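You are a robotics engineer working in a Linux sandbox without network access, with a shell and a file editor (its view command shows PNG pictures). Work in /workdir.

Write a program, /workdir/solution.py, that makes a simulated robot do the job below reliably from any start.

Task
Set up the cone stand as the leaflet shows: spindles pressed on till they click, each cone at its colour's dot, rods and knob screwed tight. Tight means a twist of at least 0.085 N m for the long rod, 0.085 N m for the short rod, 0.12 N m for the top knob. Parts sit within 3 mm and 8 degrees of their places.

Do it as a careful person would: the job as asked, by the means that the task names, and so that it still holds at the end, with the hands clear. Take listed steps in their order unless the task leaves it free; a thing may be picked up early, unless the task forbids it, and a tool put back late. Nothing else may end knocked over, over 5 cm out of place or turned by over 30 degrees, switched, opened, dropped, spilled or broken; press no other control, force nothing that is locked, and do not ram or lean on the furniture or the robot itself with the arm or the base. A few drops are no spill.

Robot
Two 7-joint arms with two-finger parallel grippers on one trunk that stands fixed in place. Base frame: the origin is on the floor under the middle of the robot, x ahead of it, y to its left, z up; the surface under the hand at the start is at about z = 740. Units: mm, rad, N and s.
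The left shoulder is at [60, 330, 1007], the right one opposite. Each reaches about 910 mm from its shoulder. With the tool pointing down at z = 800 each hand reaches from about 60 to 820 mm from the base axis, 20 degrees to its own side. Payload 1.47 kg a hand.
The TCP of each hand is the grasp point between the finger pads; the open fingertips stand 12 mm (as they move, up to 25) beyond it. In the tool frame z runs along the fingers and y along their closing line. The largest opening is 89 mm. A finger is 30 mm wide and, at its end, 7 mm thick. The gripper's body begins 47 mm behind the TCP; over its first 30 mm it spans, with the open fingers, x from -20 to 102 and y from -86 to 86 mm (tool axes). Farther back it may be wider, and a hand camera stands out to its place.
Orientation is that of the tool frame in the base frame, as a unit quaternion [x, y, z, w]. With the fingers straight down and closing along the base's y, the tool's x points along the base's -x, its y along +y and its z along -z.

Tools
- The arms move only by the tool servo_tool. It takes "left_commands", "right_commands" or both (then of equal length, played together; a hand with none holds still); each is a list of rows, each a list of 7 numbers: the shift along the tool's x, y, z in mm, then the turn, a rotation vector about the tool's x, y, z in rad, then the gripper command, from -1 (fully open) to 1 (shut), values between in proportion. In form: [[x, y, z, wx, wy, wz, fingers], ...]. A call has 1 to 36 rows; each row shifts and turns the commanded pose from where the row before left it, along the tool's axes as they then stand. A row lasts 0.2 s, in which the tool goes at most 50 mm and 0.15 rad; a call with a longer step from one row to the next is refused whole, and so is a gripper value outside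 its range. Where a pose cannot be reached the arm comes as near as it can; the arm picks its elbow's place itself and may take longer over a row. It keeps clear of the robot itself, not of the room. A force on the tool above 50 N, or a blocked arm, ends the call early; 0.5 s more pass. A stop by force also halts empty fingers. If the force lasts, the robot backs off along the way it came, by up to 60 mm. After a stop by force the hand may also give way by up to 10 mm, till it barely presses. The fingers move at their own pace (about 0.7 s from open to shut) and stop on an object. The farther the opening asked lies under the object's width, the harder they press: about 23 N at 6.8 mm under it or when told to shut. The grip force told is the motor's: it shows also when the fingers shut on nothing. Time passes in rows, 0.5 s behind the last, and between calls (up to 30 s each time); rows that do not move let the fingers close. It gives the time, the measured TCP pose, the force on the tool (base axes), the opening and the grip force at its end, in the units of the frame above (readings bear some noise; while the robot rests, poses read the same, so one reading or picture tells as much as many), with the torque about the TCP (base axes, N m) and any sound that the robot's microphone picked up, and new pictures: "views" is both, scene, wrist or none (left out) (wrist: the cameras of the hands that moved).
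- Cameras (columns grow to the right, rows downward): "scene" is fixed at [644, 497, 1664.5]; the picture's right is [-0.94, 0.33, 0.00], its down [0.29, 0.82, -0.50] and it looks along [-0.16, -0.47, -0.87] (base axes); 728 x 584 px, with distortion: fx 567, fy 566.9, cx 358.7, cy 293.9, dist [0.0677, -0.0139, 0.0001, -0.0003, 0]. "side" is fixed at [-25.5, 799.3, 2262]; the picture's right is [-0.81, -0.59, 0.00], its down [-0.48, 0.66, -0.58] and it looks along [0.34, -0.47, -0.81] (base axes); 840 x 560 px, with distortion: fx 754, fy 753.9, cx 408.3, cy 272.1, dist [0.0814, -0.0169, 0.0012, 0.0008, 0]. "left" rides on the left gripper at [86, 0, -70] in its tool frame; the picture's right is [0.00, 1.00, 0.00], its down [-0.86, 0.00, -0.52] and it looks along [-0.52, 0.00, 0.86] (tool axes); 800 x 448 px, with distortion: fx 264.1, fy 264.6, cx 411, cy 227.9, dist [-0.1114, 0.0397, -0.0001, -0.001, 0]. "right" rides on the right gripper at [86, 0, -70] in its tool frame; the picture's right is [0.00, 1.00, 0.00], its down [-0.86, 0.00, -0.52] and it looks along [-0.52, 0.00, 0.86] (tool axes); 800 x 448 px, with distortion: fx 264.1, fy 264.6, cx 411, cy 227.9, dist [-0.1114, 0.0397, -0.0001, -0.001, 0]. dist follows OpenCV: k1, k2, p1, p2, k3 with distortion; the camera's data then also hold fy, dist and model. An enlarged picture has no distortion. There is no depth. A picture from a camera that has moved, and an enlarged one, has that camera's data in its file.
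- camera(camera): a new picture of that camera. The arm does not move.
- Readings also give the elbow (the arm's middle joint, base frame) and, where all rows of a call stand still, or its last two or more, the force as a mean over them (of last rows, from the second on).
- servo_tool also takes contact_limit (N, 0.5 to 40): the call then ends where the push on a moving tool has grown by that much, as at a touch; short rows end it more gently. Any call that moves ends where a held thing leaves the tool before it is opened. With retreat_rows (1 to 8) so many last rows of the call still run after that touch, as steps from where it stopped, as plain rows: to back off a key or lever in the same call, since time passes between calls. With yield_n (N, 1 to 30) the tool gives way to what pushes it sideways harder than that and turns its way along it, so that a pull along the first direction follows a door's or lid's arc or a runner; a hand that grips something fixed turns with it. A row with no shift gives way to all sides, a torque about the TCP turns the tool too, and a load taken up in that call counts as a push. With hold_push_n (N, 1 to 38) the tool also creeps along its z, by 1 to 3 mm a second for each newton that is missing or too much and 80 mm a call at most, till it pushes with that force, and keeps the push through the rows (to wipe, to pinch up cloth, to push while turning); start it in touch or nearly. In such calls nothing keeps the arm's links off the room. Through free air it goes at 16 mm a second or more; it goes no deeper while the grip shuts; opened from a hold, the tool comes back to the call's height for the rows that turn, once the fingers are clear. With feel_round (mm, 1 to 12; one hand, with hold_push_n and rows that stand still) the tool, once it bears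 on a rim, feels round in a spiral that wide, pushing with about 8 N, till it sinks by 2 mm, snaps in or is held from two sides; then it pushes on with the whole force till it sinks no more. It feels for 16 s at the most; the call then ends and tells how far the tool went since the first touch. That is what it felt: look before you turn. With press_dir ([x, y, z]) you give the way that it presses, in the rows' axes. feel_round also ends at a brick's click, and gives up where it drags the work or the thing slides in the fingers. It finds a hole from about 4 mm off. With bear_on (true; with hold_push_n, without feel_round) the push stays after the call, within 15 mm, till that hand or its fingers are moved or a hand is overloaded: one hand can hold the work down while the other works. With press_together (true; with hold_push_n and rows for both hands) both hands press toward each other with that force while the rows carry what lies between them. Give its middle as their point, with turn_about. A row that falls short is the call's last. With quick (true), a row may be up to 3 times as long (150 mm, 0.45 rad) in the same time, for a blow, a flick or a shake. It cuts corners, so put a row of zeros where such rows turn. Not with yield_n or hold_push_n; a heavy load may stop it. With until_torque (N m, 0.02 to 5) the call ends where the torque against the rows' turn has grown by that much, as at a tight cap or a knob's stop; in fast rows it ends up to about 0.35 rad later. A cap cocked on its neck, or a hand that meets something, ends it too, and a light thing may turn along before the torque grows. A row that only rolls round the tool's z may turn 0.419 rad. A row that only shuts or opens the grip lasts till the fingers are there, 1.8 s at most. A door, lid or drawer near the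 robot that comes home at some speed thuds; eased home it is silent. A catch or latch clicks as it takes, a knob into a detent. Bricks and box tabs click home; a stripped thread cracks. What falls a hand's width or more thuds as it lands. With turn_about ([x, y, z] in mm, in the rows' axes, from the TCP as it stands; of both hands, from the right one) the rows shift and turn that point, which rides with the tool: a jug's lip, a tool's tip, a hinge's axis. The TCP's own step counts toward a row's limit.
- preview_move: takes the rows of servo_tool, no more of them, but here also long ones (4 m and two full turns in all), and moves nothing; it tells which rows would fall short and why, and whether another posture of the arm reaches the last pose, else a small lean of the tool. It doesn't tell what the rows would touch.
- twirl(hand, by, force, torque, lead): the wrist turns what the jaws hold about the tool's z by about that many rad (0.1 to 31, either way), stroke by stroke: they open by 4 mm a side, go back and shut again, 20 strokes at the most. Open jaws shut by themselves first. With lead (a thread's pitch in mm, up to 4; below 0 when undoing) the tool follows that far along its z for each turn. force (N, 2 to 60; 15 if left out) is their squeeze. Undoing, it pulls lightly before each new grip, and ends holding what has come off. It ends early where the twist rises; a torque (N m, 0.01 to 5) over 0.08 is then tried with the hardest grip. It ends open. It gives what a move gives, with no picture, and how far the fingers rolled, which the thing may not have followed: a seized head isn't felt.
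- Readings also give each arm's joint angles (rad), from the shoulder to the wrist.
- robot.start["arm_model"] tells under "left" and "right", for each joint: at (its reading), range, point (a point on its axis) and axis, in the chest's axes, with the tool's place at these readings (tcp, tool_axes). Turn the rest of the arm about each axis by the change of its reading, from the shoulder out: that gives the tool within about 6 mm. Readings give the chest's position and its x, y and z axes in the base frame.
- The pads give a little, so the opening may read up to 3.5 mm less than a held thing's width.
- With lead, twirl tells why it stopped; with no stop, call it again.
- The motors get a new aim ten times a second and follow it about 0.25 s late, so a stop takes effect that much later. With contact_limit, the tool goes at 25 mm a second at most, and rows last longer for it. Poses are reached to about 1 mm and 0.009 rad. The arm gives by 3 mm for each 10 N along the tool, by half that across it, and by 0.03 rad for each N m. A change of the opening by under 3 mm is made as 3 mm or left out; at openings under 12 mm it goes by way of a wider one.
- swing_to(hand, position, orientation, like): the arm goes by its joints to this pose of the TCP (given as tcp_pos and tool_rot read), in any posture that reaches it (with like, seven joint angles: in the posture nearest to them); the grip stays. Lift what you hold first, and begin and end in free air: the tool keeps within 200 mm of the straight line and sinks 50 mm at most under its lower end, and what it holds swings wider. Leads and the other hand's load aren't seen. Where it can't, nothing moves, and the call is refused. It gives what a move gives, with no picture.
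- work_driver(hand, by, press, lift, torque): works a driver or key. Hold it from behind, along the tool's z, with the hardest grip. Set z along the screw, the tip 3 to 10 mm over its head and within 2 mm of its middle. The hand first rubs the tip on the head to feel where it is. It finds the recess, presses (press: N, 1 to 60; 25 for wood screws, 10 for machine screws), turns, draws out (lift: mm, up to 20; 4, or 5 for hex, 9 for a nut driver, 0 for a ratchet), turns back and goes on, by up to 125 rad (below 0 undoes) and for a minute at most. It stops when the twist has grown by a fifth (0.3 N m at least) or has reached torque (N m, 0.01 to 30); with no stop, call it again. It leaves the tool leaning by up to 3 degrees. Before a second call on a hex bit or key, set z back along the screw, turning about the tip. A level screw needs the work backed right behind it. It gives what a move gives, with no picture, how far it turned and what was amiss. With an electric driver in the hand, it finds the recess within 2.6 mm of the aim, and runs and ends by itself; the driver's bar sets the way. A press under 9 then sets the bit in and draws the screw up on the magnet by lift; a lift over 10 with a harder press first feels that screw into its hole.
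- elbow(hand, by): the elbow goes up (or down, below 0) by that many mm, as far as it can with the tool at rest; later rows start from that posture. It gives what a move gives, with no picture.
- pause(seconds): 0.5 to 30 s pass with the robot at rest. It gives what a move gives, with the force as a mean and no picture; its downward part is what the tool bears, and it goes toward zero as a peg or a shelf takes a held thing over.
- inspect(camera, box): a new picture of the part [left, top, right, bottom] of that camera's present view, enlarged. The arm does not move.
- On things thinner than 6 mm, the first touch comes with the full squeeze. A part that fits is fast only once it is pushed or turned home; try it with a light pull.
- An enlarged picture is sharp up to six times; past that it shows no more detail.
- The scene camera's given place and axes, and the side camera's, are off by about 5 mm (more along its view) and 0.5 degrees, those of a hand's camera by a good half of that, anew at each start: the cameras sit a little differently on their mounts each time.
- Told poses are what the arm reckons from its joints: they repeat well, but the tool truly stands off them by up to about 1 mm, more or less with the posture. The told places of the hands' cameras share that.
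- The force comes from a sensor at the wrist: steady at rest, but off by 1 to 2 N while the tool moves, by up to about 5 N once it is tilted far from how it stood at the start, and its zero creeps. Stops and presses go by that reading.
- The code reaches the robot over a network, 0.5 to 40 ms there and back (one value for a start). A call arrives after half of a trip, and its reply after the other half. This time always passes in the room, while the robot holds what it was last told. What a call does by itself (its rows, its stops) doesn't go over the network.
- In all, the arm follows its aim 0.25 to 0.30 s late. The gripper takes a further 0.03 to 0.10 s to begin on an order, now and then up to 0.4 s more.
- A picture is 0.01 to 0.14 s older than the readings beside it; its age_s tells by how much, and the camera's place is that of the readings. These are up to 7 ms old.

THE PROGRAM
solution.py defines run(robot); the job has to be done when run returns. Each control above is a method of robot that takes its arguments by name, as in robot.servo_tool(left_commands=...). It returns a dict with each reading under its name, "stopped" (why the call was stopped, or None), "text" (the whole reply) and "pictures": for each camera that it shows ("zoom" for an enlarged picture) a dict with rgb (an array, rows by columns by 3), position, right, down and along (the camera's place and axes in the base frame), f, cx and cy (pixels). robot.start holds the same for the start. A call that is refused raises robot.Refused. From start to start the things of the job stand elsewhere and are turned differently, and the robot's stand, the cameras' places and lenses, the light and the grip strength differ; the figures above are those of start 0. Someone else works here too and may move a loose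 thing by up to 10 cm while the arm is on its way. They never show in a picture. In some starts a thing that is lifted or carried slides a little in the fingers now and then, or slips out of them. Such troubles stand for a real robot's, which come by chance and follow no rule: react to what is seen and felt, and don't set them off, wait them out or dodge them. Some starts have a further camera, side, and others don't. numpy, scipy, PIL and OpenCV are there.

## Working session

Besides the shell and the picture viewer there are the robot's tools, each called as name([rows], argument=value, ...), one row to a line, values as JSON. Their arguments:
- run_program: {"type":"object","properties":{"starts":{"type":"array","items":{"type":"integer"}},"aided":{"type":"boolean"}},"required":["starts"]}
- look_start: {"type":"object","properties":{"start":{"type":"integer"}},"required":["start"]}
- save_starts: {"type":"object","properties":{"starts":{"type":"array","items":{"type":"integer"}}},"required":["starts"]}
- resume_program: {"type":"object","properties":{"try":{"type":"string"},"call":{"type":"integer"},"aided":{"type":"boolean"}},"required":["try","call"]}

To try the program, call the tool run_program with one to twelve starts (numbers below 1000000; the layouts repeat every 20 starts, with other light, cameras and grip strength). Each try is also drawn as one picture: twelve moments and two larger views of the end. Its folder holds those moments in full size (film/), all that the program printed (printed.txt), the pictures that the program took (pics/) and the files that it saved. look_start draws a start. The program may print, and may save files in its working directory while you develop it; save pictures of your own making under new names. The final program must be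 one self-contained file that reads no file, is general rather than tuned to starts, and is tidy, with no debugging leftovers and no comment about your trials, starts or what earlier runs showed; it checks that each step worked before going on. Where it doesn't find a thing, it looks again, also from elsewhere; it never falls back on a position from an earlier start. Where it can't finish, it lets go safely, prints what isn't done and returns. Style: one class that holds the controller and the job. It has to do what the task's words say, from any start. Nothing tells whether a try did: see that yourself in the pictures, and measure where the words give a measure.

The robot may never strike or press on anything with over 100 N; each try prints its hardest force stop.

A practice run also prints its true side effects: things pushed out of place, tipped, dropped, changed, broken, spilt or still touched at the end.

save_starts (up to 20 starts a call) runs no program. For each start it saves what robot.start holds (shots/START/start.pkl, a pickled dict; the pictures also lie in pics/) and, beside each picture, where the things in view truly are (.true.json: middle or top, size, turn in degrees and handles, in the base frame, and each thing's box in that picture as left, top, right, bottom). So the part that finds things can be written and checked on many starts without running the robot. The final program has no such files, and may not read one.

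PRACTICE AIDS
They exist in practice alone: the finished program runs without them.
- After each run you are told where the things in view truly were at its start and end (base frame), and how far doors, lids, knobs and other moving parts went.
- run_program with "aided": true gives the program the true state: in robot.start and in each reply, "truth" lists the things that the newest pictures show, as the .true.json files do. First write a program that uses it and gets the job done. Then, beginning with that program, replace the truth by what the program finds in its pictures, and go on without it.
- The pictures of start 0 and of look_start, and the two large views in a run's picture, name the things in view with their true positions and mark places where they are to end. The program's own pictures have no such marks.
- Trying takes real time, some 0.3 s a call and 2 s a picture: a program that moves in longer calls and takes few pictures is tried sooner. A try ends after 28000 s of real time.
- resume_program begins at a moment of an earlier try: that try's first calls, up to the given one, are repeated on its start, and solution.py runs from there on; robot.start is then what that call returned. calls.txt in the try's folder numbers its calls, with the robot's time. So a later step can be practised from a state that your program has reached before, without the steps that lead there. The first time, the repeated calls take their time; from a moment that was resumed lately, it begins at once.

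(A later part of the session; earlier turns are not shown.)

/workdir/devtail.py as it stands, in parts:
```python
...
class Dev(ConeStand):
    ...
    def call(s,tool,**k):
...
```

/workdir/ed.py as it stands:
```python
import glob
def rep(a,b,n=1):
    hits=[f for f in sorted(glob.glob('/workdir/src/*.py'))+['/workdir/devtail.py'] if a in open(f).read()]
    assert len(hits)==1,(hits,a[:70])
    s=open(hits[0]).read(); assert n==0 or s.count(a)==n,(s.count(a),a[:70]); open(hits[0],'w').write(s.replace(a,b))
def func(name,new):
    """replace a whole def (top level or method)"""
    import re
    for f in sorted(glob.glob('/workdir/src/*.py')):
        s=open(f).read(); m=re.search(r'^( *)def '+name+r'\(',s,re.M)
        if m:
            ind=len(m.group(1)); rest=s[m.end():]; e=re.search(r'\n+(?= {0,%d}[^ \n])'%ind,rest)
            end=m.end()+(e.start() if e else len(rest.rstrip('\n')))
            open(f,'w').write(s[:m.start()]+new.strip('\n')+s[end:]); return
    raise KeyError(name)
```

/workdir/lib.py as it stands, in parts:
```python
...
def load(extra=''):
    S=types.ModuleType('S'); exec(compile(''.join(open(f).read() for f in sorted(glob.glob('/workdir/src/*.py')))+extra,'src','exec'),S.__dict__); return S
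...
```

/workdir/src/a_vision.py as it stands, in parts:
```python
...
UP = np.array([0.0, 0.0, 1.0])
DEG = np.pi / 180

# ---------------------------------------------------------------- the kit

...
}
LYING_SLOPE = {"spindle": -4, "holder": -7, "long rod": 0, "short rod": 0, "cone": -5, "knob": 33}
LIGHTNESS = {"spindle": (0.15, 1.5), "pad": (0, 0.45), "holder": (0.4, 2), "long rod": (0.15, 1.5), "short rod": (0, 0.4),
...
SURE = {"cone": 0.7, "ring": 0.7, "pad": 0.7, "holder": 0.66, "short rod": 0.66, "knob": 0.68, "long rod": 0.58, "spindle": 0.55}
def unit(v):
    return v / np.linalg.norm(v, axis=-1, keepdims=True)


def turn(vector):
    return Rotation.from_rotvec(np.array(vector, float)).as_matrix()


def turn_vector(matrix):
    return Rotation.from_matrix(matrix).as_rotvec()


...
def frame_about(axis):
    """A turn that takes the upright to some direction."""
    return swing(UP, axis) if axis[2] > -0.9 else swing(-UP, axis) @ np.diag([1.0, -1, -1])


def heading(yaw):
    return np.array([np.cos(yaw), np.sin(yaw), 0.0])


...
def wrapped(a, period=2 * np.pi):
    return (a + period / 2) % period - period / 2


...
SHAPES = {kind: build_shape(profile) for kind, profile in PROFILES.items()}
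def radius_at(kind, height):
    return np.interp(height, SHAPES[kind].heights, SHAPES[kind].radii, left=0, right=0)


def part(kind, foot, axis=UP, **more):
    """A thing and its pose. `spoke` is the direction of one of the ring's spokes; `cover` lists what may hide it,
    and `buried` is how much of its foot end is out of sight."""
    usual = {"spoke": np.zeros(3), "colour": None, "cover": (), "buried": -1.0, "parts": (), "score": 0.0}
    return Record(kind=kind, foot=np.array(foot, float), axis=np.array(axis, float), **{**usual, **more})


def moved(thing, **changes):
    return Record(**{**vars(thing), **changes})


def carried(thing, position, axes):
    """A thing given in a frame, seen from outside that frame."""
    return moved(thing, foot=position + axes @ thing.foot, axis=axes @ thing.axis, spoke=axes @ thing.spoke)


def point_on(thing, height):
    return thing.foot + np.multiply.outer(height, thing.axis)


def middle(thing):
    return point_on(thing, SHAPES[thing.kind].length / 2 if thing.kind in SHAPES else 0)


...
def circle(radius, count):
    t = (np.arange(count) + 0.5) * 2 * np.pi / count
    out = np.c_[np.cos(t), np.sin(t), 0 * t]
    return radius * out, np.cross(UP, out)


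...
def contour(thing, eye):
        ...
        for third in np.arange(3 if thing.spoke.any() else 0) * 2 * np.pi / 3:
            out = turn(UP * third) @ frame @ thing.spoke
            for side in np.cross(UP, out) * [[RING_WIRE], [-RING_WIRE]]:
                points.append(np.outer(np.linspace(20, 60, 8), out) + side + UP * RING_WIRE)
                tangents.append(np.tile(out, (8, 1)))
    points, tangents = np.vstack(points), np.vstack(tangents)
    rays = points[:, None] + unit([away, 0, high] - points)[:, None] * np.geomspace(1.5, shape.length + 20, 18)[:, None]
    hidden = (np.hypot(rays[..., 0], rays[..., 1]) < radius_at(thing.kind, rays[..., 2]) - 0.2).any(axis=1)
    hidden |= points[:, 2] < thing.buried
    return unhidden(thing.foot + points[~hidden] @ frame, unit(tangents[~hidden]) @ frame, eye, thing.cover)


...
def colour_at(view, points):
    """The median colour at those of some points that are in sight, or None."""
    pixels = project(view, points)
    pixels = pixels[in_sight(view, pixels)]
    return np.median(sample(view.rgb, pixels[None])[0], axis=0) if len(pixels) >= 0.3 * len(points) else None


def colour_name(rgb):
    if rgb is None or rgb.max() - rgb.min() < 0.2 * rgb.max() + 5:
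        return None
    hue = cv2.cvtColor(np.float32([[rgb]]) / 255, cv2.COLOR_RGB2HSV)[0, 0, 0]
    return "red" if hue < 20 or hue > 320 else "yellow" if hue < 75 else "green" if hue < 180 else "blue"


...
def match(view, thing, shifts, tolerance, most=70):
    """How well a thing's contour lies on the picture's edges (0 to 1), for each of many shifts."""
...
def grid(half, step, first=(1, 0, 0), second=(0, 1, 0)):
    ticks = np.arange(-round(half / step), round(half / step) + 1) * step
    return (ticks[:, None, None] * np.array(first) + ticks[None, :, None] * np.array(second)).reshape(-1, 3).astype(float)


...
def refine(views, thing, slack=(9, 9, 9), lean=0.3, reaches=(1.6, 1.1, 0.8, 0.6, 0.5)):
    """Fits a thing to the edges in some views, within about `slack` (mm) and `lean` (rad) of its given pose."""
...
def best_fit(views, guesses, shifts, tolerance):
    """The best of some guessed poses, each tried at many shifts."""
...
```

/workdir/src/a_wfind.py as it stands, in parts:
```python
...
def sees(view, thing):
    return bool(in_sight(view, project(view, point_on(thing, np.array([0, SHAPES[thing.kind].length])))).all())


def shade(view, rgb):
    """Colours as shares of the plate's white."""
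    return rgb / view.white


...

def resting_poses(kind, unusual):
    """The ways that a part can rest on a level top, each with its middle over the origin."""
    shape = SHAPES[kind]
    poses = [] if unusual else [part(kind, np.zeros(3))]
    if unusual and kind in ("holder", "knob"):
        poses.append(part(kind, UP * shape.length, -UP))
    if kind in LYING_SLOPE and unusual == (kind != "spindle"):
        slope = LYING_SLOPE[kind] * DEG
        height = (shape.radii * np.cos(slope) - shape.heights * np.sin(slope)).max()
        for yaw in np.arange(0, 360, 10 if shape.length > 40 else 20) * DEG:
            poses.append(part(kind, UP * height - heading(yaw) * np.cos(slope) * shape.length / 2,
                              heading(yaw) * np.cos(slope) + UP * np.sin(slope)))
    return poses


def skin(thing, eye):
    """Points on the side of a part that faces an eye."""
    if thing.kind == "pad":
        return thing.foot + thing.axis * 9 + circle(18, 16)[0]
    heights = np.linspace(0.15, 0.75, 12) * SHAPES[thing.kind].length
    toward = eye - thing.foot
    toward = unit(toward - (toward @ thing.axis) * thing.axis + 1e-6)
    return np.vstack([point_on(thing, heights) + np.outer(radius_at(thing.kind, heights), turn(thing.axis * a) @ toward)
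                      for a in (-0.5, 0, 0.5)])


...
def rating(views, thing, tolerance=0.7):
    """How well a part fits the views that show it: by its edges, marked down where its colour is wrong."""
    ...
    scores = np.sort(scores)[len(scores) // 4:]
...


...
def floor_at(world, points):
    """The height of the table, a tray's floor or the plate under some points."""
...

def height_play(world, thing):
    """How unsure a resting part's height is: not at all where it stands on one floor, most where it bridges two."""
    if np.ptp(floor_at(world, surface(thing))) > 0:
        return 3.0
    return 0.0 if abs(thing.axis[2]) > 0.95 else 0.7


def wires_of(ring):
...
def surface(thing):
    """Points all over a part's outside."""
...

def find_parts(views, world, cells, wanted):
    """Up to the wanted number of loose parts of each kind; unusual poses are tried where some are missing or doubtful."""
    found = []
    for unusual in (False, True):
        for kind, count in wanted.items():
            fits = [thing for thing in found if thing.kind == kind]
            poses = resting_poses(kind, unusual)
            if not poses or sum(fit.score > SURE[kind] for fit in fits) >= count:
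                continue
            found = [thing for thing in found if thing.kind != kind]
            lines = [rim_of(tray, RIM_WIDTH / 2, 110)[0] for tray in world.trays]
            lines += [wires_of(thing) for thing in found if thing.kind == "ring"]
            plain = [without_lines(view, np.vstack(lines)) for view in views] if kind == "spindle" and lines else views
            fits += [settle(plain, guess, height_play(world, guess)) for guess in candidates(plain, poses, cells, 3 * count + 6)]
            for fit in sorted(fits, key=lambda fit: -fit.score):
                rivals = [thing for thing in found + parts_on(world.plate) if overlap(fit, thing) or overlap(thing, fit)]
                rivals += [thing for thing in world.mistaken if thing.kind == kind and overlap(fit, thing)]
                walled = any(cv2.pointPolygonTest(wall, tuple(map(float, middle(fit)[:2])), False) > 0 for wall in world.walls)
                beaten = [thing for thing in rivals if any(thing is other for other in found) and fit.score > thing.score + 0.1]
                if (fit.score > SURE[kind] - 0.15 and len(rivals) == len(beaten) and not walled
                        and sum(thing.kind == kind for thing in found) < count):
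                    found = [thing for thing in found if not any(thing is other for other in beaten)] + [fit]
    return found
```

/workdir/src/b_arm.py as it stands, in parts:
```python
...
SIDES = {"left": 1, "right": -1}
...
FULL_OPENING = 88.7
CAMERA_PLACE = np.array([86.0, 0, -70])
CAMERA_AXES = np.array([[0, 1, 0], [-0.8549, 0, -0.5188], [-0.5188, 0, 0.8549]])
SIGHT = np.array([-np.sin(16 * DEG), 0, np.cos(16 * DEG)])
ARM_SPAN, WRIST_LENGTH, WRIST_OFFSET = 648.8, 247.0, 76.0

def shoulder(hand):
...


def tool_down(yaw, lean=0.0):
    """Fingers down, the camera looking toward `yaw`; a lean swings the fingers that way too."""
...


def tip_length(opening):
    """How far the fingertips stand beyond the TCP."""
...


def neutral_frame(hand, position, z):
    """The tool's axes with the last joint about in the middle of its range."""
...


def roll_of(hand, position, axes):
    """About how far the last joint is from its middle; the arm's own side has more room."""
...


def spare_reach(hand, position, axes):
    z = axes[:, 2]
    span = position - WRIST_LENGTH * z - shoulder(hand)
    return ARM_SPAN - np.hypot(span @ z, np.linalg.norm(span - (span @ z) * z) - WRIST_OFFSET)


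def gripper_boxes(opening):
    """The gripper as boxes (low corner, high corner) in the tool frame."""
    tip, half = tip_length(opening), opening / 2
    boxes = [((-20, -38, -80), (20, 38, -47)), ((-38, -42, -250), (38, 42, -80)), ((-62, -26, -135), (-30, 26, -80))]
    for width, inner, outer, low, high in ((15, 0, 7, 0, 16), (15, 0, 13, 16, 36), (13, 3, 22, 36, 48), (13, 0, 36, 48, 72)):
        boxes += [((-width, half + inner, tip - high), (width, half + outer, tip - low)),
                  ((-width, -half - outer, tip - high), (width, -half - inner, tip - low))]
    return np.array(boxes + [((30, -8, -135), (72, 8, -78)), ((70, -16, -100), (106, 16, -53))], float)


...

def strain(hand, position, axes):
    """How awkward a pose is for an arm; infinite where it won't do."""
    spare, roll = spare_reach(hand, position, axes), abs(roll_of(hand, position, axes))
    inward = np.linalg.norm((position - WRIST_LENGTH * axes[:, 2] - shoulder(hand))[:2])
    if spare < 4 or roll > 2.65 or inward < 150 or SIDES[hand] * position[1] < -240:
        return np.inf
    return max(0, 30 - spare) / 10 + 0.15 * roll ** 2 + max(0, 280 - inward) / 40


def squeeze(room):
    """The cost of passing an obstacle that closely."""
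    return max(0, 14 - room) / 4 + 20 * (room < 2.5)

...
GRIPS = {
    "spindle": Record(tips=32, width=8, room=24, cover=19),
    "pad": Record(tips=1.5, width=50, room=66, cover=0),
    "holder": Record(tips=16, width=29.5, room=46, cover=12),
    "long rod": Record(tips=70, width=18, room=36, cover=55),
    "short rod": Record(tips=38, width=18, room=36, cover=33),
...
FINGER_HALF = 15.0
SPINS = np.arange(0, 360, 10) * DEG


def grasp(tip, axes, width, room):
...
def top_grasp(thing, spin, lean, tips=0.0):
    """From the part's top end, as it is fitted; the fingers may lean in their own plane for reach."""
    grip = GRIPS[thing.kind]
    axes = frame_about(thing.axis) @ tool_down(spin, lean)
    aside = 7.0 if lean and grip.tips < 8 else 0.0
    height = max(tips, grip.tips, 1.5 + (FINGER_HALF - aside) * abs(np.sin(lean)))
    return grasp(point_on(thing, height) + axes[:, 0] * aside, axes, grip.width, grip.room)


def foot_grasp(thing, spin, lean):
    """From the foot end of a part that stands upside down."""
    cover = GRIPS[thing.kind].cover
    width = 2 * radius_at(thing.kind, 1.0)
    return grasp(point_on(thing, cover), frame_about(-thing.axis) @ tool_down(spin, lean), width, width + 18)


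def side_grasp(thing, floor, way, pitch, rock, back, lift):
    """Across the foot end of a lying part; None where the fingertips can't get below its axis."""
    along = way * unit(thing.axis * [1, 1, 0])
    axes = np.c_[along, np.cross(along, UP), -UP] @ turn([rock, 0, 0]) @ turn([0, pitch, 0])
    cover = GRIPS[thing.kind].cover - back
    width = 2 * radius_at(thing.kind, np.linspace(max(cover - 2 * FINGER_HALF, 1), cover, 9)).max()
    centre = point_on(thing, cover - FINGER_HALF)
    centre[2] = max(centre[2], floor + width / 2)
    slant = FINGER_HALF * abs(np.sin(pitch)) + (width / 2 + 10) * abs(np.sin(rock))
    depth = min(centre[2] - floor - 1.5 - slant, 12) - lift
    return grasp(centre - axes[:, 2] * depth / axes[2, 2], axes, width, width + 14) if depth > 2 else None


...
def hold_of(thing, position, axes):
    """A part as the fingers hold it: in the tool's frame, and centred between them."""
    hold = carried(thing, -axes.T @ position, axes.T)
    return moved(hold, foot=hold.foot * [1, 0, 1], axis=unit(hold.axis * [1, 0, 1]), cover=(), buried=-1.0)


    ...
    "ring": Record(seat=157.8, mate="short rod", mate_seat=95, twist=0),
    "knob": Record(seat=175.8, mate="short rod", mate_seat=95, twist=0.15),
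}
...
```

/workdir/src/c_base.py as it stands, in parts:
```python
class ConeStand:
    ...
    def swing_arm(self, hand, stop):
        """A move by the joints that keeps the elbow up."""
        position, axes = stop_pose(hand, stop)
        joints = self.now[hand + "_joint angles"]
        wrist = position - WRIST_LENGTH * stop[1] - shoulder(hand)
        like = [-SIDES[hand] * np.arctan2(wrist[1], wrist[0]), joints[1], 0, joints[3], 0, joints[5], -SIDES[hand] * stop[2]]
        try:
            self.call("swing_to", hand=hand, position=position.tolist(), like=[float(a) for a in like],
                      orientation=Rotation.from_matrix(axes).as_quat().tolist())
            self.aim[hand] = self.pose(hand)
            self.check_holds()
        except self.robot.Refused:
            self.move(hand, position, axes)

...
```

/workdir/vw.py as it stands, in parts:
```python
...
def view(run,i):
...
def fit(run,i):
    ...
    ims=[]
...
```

```bash
cd /workdir; python3 - <<'E'
from ed import *
rep("CAMERA_PLACE = np.array([86.0, 0, -70])","CAMERA_PLACE = np.array([86.5, 0, -69.7])")
rep("ARM_SPAN, WRIST_LENGTH, WRIST_OFFSET = 648.8, 247.0, 76.0",
"UPPER_ARM, FOREARM, WRIST_LENGTH, WRIST_OFFSET = 297.7, 351.1, 247.0, 76.0\nUPPER_ARM_CRANK, FOREARM_CRANK = 10.2 * DEG, 12.7 * DEG")
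rep("return ARM_SPAN - np.hypot","return UPPER_ARM + FOREARM - np.hypot")
rep('''def gripper_boxes(opening):''','''def posture(hand, position, axes):
    """About the joint angles that reach a pose with the elbow up."""
    side, z = SIDES[hand], axes[:, 2]
    frame = neutral_frame(hand, position, z)
    wrist = position - WRIST_LENGTH * z - WRIST_OFFSET * frame[:, 0] - shoulder(hand)
    span, out, rise = np.linalg.norm(wrist), unit(wrist * [1, 1, 0]), np.arcsin(unit(wrist)[2])
    at_shoulder, at_wrist = (np.arccos(np.clip((a ** 2 + span ** 2 - b ** 2) / (2 * a * span), -1, 1))
                             for a, b in ((UPPER_ARM, FOREARM), (FOREARM, UPPER_ARM)))
    upper, lower = rise + at_shoulder + UPPER_ARM_CRANK, rise - at_wrist - FOREARM_CRANK
    forearm = (np.cos(lower) * out + np.sin(lower) * UP) @ frame
    twist = np.arctan2(z @ np.cross(UP, out), z @ (np.sin(lower) * out - np.cos(lower) * UP))
    roll = roll_of(hand, position, axes) - np.arctan2(forearm[1], forearm[0])
    return np.array([-side * np.arctan2(out[1], out[0]), np.pi / 2 - upper, 0, upper - lower,
                     -side * twist, np.arccos(forearm[2]), -side * roll])


def gripper_boxes(opening):''')
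E
cat > t14.py <<'E'
import lib,pickle,numpy as np
S=lib.load(); s=pickle.load(open('shots/0/start.pkl','rb')); rng=np.random.default_rng(1)
def fk(h,q):
    m=s['arm_model'][h]; R=np.eye(3); t=np.zeros(3)
    for a,p,d in zip(m['axis'],m['point'],q-np.array(m['at'])):
        r=S.turn(np.array(a)*d); p=np.array(p); t=t+R@(p-r@p); R=R@r
    return R@m['tcp']+t+[0,0,1007],R@np.array(m['tool_axes']).T
for h in S.SIDES:
    for _ in range(7):
        p=np.array([rng.uniform(380,680),S.SIDES[h]*rng.uniform(-100,400),rng.uniform(780,1000)]); A=S.tool_down(rng.uniform(-3,3),rng.uniform(-.6,0))
        q=S.posture(h,p,A); P,B=fk(h,q); print(h,q,'err',np.linalg.norm(P-p).round(),S.turn_vector(B@A.T),'approx',round(-S.SIDES[h]*S.roll_of(h,p,A),2),round(S.spare_reach(h,p,A)))
print(S.posture('left',np.array([442,194,774.]),S.tool_down(np.pi,-.52)),S.posture('left',np.array([605,362,800.]),S.tool_down(np.pi,-.35)),S.posture('left',np.array([307,185,774.]),S.tool_down(np.pi)))
E
python3 t14.py
```

```text
left [-0.24  0.18  0.    2.51  1.12  0.29 -1.75] err 85.0 [ 0.  0. -0.] approx -0.57 327
left [-0.07  0.5   0.    1.66  0.12  1.56 -2.96] err 20.0 [ 0.  0. -0.] approx -2.69 124
left [ 0.09  0.41  0.    1.96  0.61  0.76 -1.76] err 49.0 [ 0.  0. -0.] approx -1.11 186
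left [ 0.86  0.69  0.    1.37 -0.36  1.37  2.35] err 32.0 [-0. -0. -0.] approx 1.92 76
left [ 0.49  0.55  0.    1.52 -0.01  1.05  0.24] err 1.0 [ 0. -0. -0.] approx 0.23 99
left [ 0.3   0.44  0.    1.83 -0.02  0.87  1.42] err 2.0 [ 0. -0. -0.] approx 1.39 158
left [ 0.58  0.38  0.    1.74  0.23  0.89 -1.04] err 17.0 [ 0. -0. -0.] approx -0.81 139
right [ 0.44  1.24  0.    0.4   0.37  1.93 -2.4 ] err 111.0 [-0.  0. -0.] approx -2.09 -108
right [-0.05  0.21  0.    1.95  0.11  1.   -1.81] err 10.0 [ 0.  0. -0.] approx -1.68 184
right [ 0.31  0.08  0.    2.04  0.09  0.95 -0.76] err 7.0 [ 0.  0. -0.] approx -0.67 204
right [ 0.33  0.43  0.    2.03 -0.67  0.85  2.15] err 59.0 [ 0.  0. -0.] approx 1.35 205
right [ 0.25 -0.56  0.    2.62 -0.35  0.97  1.32] err 29.0 [0. 0. 0.] approx 0.93 356
right [ 0.84  0.5   0.    1.48 -0.05  1.25  2.68] err 4.0 [-0.  0. -0.] approx 2.63 91
right [ 0.68  0.21  0.    1.92 -0.02  1.03  2.01] err 2.0 [-0.  0. -0.] approx 1.98 177
[ 0.5   0.19  0.    2.83 -2.52  0.42  3.  ] [-0.07  0.35  0.    2.26  0.14  0.18 -0.2 ] [ 0.53 -0.17  0.    2.9  -0.    0.41  0.53]
```

```bash
cd /workdir; cp -r src src_019; python3 - <<'E'
from ed import *
# ---- vision
rep('''LYING_SLOPE = {"spindle": -4, "holder": -7, "long rod": 0, "short rod": 0, "cone": -5, "knob": 33}''',
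'''LYING_SLOPES = {"spindle": (-4,), "holder": (-7,), "long rod": (0,), "short rod": (0,), "cone": (-5,), "knob": (0, 33)}''')
func('part','''
def part(kind, foot, axis=UP, **more):
    """A thing and its pose. `spoke` is the direction of one of the ring's spokes; `cover` lists what may hide it;
    `shown` gives the heights between which it is looked at; `play` is how unsure its height is."""
    usual = {"spoke": np.zeros(3), "colour": None, "cover": (), "shown": WHOLE, "play": 0.0, "parts": (), "score": 0.0}
    return Record(kind=kind, foot=np.array(foot, float), axis=np.array(axis, float), **{**usual, **more})
''')
rep("DEG = np.pi / 180\n","DEG = np.pi / 180\nWHOLE = (-np.inf, np.inf)\n")
rep("    hidden |= points[:, 2] < thing.buried\n","    hidden |= (points[:, 2] < thing.shown[0]) | (points[:, 2] > thing.shown[1])\n")
rep("cover=(), buried=-1.0)","cover=(), shown=WHOLE)")
func('resting_poses','''
def resting_poses(kind, rarity):
    """The ways that a part can rest, each with its middle over the origin.

    Rarity 0 is as it was laid out, 1 as it falls on a level top, 2 as it falls onto other things.
    """
    lying, length = LYING_SLOPES.get(kind, ()), SHAPES[kind].length
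    if rarity == 0:
        ways = [(90, 0)] + [(slope, 0) for slope in lying if kind == "spindle"]
    elif rarity == 1:
        ways = [(slope, 0) for slope in lying if kind != "spindle"] + [(-90, 0)] * (kind in ("holder", "knob"))
    else:
        ways = [(slope + more, lift) for slope in lying[:1] for more, lift in ((-16, 0), (16, 0), (0, 9))]
        ways += [(90, 9), (78, 0), (62, 0)] * (length < 40) + [(-90, 9), (-70, 0)] * (kind in ("holder", "knob"))
    poses = []
    for slope, lift in ways:
        for yaw in np.arange(0, 360, 360 if abs(slope) == 90 else 45 if abs(slope) > 60 else 10 if length > 40 else 20) * DEG:
            axis = heading(yaw) * np.cos(slope * DEG) + UP * np.sin(slope * DEG)
            pose = part(kind, -axis * length / 2, axis, play=6.0 * (rarity == 2))
            poses.append(moved(pose, foot=pose.foot + UP * (lift - surface(pose)[:, 2].min())))
    return poses
''')
rep('''        return thing.foot + thing.axis * 9 + circle(18, 16)[0]
''','''        return thing.foot + thing.axis * 9 + circle(18, 16)[0] @ frame_about(thing.axis).T
''')
func('settle','''
def tilted(thing, tilts):
    """A part tilted about its middle by each of some turns."""
    centre = middle(thing)
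    return [carried(moved(thing, foot=thing.foot - centre), centre, turn(tilt)) for tilt in tilts]


def stacked(shifts, heights):
    return np.vstack([shifts + UP * height for height in heights])


def settle(views, thing, play, hinge=None):
    """A part's pose fitted closely to some views, with its rating.

    `play` is how unsure its height is; `hinge`, if given, is the only axis that it can have tilted about.
    """
    near = [view for view in views if sees(view, thing)]
    if not near:
        return moved(thing, score=0.0)
    if play > 3:
        tilts = grid(24, 6) @ frame_about(thing.axis).T if hinge is None else np.outer(np.arange(-60, 61, 5), hinge)
        shifts = stacked(grid(play, play / 5), np.linspace(-play, play, 9))
        thing, play = best_fit(near, tilted(thing, tilts * DEG), shifts, 1.4), 2.0
    if play == 0:
        thing = refine(near, best_fit(near, [thing], grid(4, 0.7), 0.8), slack=(3, 3, 0.2), lean=0.001)
    else:
        tilts = grid(8, 4) @ frame_about(thing.axis).T if hinge is None else np.outer(np.arange(-12, 13, 1.5), hinge)
        thing = best_fit(near, tilted(thing, tilts * DEG), stacked(grid(4, 1), (-play, 0, play)), 0.9)
        thing = refine(near, thing, slack=(3, 3, play), lean=0.1 if hinge is None else 0.004)
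    score = rating(views, thing)
    if thing.kind == "cone":
        colours = [shade(view, rgb) for view in near for rgb in [colour_at(view, skin(thing, view.eye))] if rgb is not None]
        thing = moved(thing, colour=colour_name(200 * np.median(colours, axis=0)) if colours else None)
    if thing.kind == "ring":
        spokes = [moved(thing, spoke=frame_about(thing.axis) @ heading(a * DEG)) for a in np.arange(0, 120, 0.75)]
        thing = max(spokes, key=lambda ring: sum(match(view, ring, np.zeros((1, 3)), 0.6, 400)[0] for view in near[:3]))
    return moved(thing, score=score)


def slide_of(view, hold):
    """How far a held part's foot is from where it was in the fingers, as far as the hand's own camera can tell."""
    thing, sideways = moved(carried(hold, view.position, view.axes), shown=(-1, 19)), view.axes[:, 1]
    across = unit(np.cross(sideways, thing.foot - view.eye))
    shifts = grid(12, 0.25, across, sideways)
    shifts = shifts[abs(shifts @ sideways) < 1.1]
    scores = match(view, thing, shifts, 0.45, 150)
    return float(shifts[scores.argmax()] @ across), float(scores.max())
''')
func('height_play','''
def height_play(world, thing):
    """How unsure a resting part's height is: not at all where it stands on one floor, more where it bridges two."""
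    if np.ptp(floor_at(world, surface(thing))) > 0:
        return max(thing.play, 3.0)
    return max(thing.play, 0.0 if abs(thing.axis[2]) > 0.995 else 0.7)
''')
rep('''def find_parts(views, world, cells, wanted):
    """Up to the wanted number of loose parts of each kind; unusual poses are tried where some are missing or doubtful."""
    found = []
    for unusual in (False, True):
        for kind, count in wanted.items():
            fits = [thing for thing in found if thing.kind == kind]
            poses = resting_poses(kind, unusual)
            if not poses or sum(fit.score > SURE[kind] for fit in fits) >= count:
                continue
''','''def find_parts(views, world, cells, wanted, lost):
    """Up to the wanted number of loose parts of each kind.

    Rarer poses are tried where some are missing or doubtful, the rarest only for a kind that may have been lost.
    """
    found = []
    for rarity in range(3):
        for kind, count in wanted.items():
            fits = [thing for thing in found if thing.kind == kind]
            poses = resting_poses(kind, rarity) if rarity < 2 or kind == lost else []
            if not poses or sum(fit.score > SURE[kind] for fit in fits) >= count:
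                continue
''')
# ---- arm
func('posture','''
def posture(hand, position, axes):
    """The joint angles that reach a pose with the elbow up."""
    side, z = SIDES[hand], axes[:, 2]
    frame = neutral_frame(hand, position, z)
    crank = frame[:, 0]
    for _ in range(3):
        wrist = position - WRIST_LENGTH * z - WRIST_OFFSET * crank - shoulder(hand)
        span, out = np.linalg.norm(wrist), unit(wrist * [1, 1, 0])
        at_shoulder, at_wrist = (np.arccos(min(1, max(-1, (a ** 2 + span ** 2 - b ** 2) / (2 * a * span))))
                                 for a, b in ((UPPER_ARM, FOREARM), (FOREARM, UPPER_ARM)))
        upper, lower = np.arcsin(wrist[2] / span) + np.array([at_shoulder + UPPER_ARM_CRANK, -at_wrist - FOREARM_CRANK])
        forearm = np.cos(lower) * out + np.sin(lower) * UP
        crank = unit(forearm - (forearm @ z) * z)
    twist = np.arctan2(z[1] * out[0] - z[0] * out[1], z @ (np.sin(lower) * out - np.cos(lower) * UP))
    roll = roll_of(hand, position, axes) - np.arctan2(crank @ frame[:, 1], crank @ frame[:, 0])
    return np.array([-side * np.arctan2(out[1], out[0]), np.pi / 2 - upper, 0, upper - lower,
                     -side * twist, np.arccos(forearm @ z), -side * roll])


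def wrist_locks(joints):
    """Whether a posture is at or past the straight wrist, where the arm has to flip."""
    return joints[5] < 0.22 or abs(joints[4]) > 2.2
''')
func('strain','''
def strain(hand, position, axes):
    """How awkward a pose is for an arm; infinite where it won't do."""
    spare, roll = spare_reach(hand, position, axes), abs(roll_of(hand, position, axes))
    inward = np.linalg.norm((position - WRIST_LENGTH * axes[:, 2] - shoulder(hand))[:2])
    if spare < 4 or roll > 2.65 or inward < 150 or SIDES[hand] * position[1] < -240:
        return np.inf
    joints = posture(hand, position, axes)
    if wrist_locks(joints) or abs(joints[6]) > 2.8:
        return np.inf
    return max(0, 30 - spare) / 10 + 0.15 * roll ** 2 + max(0, 280 - inward) / 40 + 6 * max(0, 0.55 - joints[5])
''')
func('grasp','''
def grasp(tip, axes, width, room, covered):
    """A grasp, given by where the middle of the fingertips' edge comes to be once they shut."""
    return Record(position=tip - axes[:, 2] * tip_length(width), axes=axes, width=width, room=room, covered=covered)
''')
rep("axes, grip.width, grip.room)\n","axes, grip.width, grip.room, 0)\n")
rep("tool_down(spin, lean), width, width + 18)","tool_down(spin, lean), width, width + 18, cover)")
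func('side_grasp','''
def side_grasp(thing, floor, way, pitch, rock, cover, lift):
    """Across a lying part, the fingers hiding it up to `cover` from its foot; None where they can't get below its axis."""
    along = way * unit(thing.axis * [1, 1, 0])
    axes = np.c_[along, np.cross(along, UP), -UP] @ turn([rock, 0, 0]) @ turn([0, pitch, 0])
    width = 2 * radius_at(thing.kind, np.linspace(max(cover - 2 * FINGER_HALF, 1), cover, 30)).max()
    centre = point_on(thing, cover - FINGER_HALF)
    centre[2] = max(min(centre[2], point_on(thing, np.clip(cover - FINGER_HALF, 0, SHAPES[thing.kind].length))[2]), floor + width / 2)
    slant = FINGER_HALF * abs(np.sin(pitch)) + (width / 2 + 10) * abs(np.sin(rock))
    depth = min(centre[2] - floor - 1.5 - slant, 12) - lift
    return grasp(centre - axes[:, 2] * depth / axes[2, 2], axes, width, width + 14, cover) if depth > 2 else None


def can_pass(kind, covered):
    """Whether a grasp leaves enough of a part's top end free for the other hand."""
    return covered <= max(GRIPS[kind].cover, GRIPS[kind].tips - 3)


def grasp_styles(thing, floor, lean):
    """The ways to take a loose part, each as a cost and a function that gives the grasp from the part's pose."""
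    if thing.axis[2] > STANDING:
        return [(0, partial(top_grasp, spin=spin, lean=lean)) for spin in SPINS]
    if thing.axis[2] < -STANDING:
        return [(-6 * tilt, partial(foot_grasp, spin=spin, lean=tilt)) for spin in SPINS for tilt in (0, -15 * DEG)]
    grip, length = GRIPS[thing.kind], SHAPES[thing.kind].length
    covers = {grip.cover - 10, grip.cover - 6, grip.cover, max(grip.cover, grip.tips - 4), length / 2 + FINGER_HALF, length + 10}
    return [(6 * abs(pitch) + 10 * abs(rock) + lift / 2 + (abs(cover - grip.cover) / 6 if can_pass(thing.kind, cover) else 10),
             partial(side_grasp, floor=floor, way=way, pitch=pitch, rock=rock, cover=cover, lift=lift))
            for way, pitch, rock, cover, lift in product((1, -1), (0, -0.25, 0.25), (0, -0.14, 0.14), covers, (0, 2.5, 4.5, 8))
            if cover > 4]
''')
rep("SPINS = np.arange(0, 360, 10) * DEG\n","SPINS = np.arange(0, 360, 10) * DEG\nSTANDING = np.cos(37 * DEG)\n")
rep('''"knob": Record(seat=175.8, mate="short rod", mate_seat=95, twist=0.15),''','''"knob": Record(seat=175.8, mate="short rod", mate_seat=95, twist=0.15),''')
# ---- base
rep('''        joints = self.now[hand + "_joint angles"]
        wrist = position - WRIST_LENGTH * stop[1] - shoulder(hand)
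        like = [-SIDES[hand] * np.arctan2(wrist[1], wrist[0]), joints[1], 0, joints[3], 0, joints[5], -SIDES[hand] * stop[2]]
        try:
            self.call("swing_to", hand=hand, position=position.tolist(), like=[float(a) for a in like],
''','''        like, roll = posture(hand, position, axes), -SIDES[hand] * stop[2]
        like[4:] = (0, 0, roll) if wrist_locks(like) else (like[4], like[5], np.clip(roll + wrapped(like[6] - roll), -3, 3))
        try:
            self.call("swing_to", hand=hand, position=position.tolist(), like=like.tolist(),
''')
E
python3 t14.py | cut -c1-110; cat > t13.py <<'E'
import vw,glob,re,pickle,numpy as np,sys,time
from collections import defaultdict
S=vw.S; np.set_printoptions(precision=1,suppress=True,linewidth=200)
slide=S.slide_of
res=defaultdict(list)
for run in sys.argv[1:]:
    prev=None
    for f in sorted(glob.glob(f'runs/{run}/v/[0-9]*.pkl')):
        i=int(f[-7:-4]); d=pickle.load(open(f,'rb')); hold=d[5]
        if hold is None or d[7]==prev: continue
        prev=d[7]+1
        v=vw.view(run,i); piv=np.array([0,0,15.]); R=S.turn([0,6*S.DEG,0])
        res[hold.kind].append([*slide(v,hold),*slide(v,S.moved(hold,foot=hold.foot-[0,0,4])),*slide(v,S.moved(hold,foot=hold.foot-[3,0,0])),*slide(v,S.moved(hold,foot=piv+R@(hold.foot-piv),axis=R@hold.axis))])
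for k,a in res.items():
    a=np.array(a)*[1,100,1,100,1,100,1,100]; print(k,len(a),'median',np.median(a,0),'perp',np.sort(a[:,0])[[0,1,-2,-1]],'score',np.sort(a[:,1])[:3])
E
OMP_NUM_THREADS=1 python3 t13.py 019_start3 019_start4 019_start5 019_start6 019_start7
```

```text
left [-0.12  0.16  0.    2.48  0.98  0.26 -1.49] err 25.0 [ 0.  0. -0.] approx -0.57 327
left [-0.04  0.49  0.    1.66  0.14  1.56 -2.93] err 1.0 [ 0.  0. -0.] approx -2.69 124
left [ 0.17  0.39  0.    1.93  0.59  0.77 -1.66] err 2.0 [ 0.  0. -0.] approx -1.11 186
left [ 0.81  0.68  0.    1.37 -0.37  1.37  2.3 ] err 1.0 [-0. -0. -0.] approx 1.92 76
left [ 0.49  0.55  0.    1.52 -0.01  1.05  0.24] err 1.0 [ 0. -0. -0.] approx 0.23 99
left [ 0.29  0.44  0.    1.83 -0.02  0.87  1.41] err 1.0 [ 0. -0. -0.] approx 1.39 158
left [ 0.61  0.38  0.    1.73  0.23  0.89 -1.  ] err 1.0 [ 0. -0. -0.] approx -0.81 139
right [ 0.47  1.22  0.    0.4   0.38  1.94 -2.37] err 108.0 [-0.  0. -0.] approx -2.09 -108
right [-0.03  0.21  0.    1.95  0.11  1.   -1.79] err 1.0 [ 0.  0. -0.] approx -1.68 184
right [ 0.33  0.07  0.    2.04  0.09  0.95 -0.75] err 1.0 [ 0.  0. -0.] approx -0.67 204
right [ 0.23  0.4   0.    2.01 -0.67  0.85  2.04] err 2.0 [ 0.  0. -0.] approx 1.35 205
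right [ 0.17 -0.57  0.    2.61 -0.34  0.96  1.23] err 4.0 [0. 0. 0.] approx 0.93 356
right [ 0.83  0.5   0.    1.48 -0.05  1.25  2.67] err 1.0 [-0.  0. -0.] approx 2.63 91
right [ 0.68  0.21  0.    1.92 -0.02  1.03  2.  ] err 1.0 [-0.  0. -0.] approx 1.98 177
[ 0.22  0.12  0.    2.68 -2.57  0.2   2.77] [-0.06  0.35  0.    2.26  0.11  0.18 -0.17] [ 0.53 -0.17  0.    2.
spindle 21 median [-0.2 72.4  1.8 71.   2.2 73.5 -3.5 75. ] perp [-7.2 -1.   1.   1. ] score [32.8 60.  66.3]
pad 20 median [-0.8 69.4  2.1 53.3  1.6 72.8 -0.2 45.2] perp [-1.3 -1.2  0.7  0.8] score [60.9 62.5 64.8]
holder 20 median [-0.2 67.3  1.8 62.   2.2 70.7 -2.  63.1] perp [-1.3 -1.   0.5  0.5] score [54.7 55.4 59.2]
long rod 5 median [-0.5 61.4  1.  59.3  2.3 61.7 -7.5 60. ] perp [-1.2 -0.5 -0.2  0.8] score [55.3 56.2 61.4]
short rod 5 median [-0.5 98.   1.5 97.9  2.2 98.3 -4.2 97.8] perp [-0.8 -0.5 -0.2  0.3] score [94.6 94.9 98. ]
cone 18 median [-1.1 94.5  0.9 93.7  1.8 94.8 -6.1 92.1] perp [-2.5 -2.2  0.   0.2] score [89.9 91.3 91.5]
ring 7 median [-0.7 58.8  2.2 55.4  1.8 53.8 -0.5 53.8] perp [-0.8 -0.8 -0.5 -0.2] score [49.4 56.8 56.9]
knob 3 median [-0.5 66.1  2.5 64.7  1.8 63.6 -0.8 48.5] perp [-0.5 -0.5 -0.5  0. ] score [64.6 66.1 69.6]
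```

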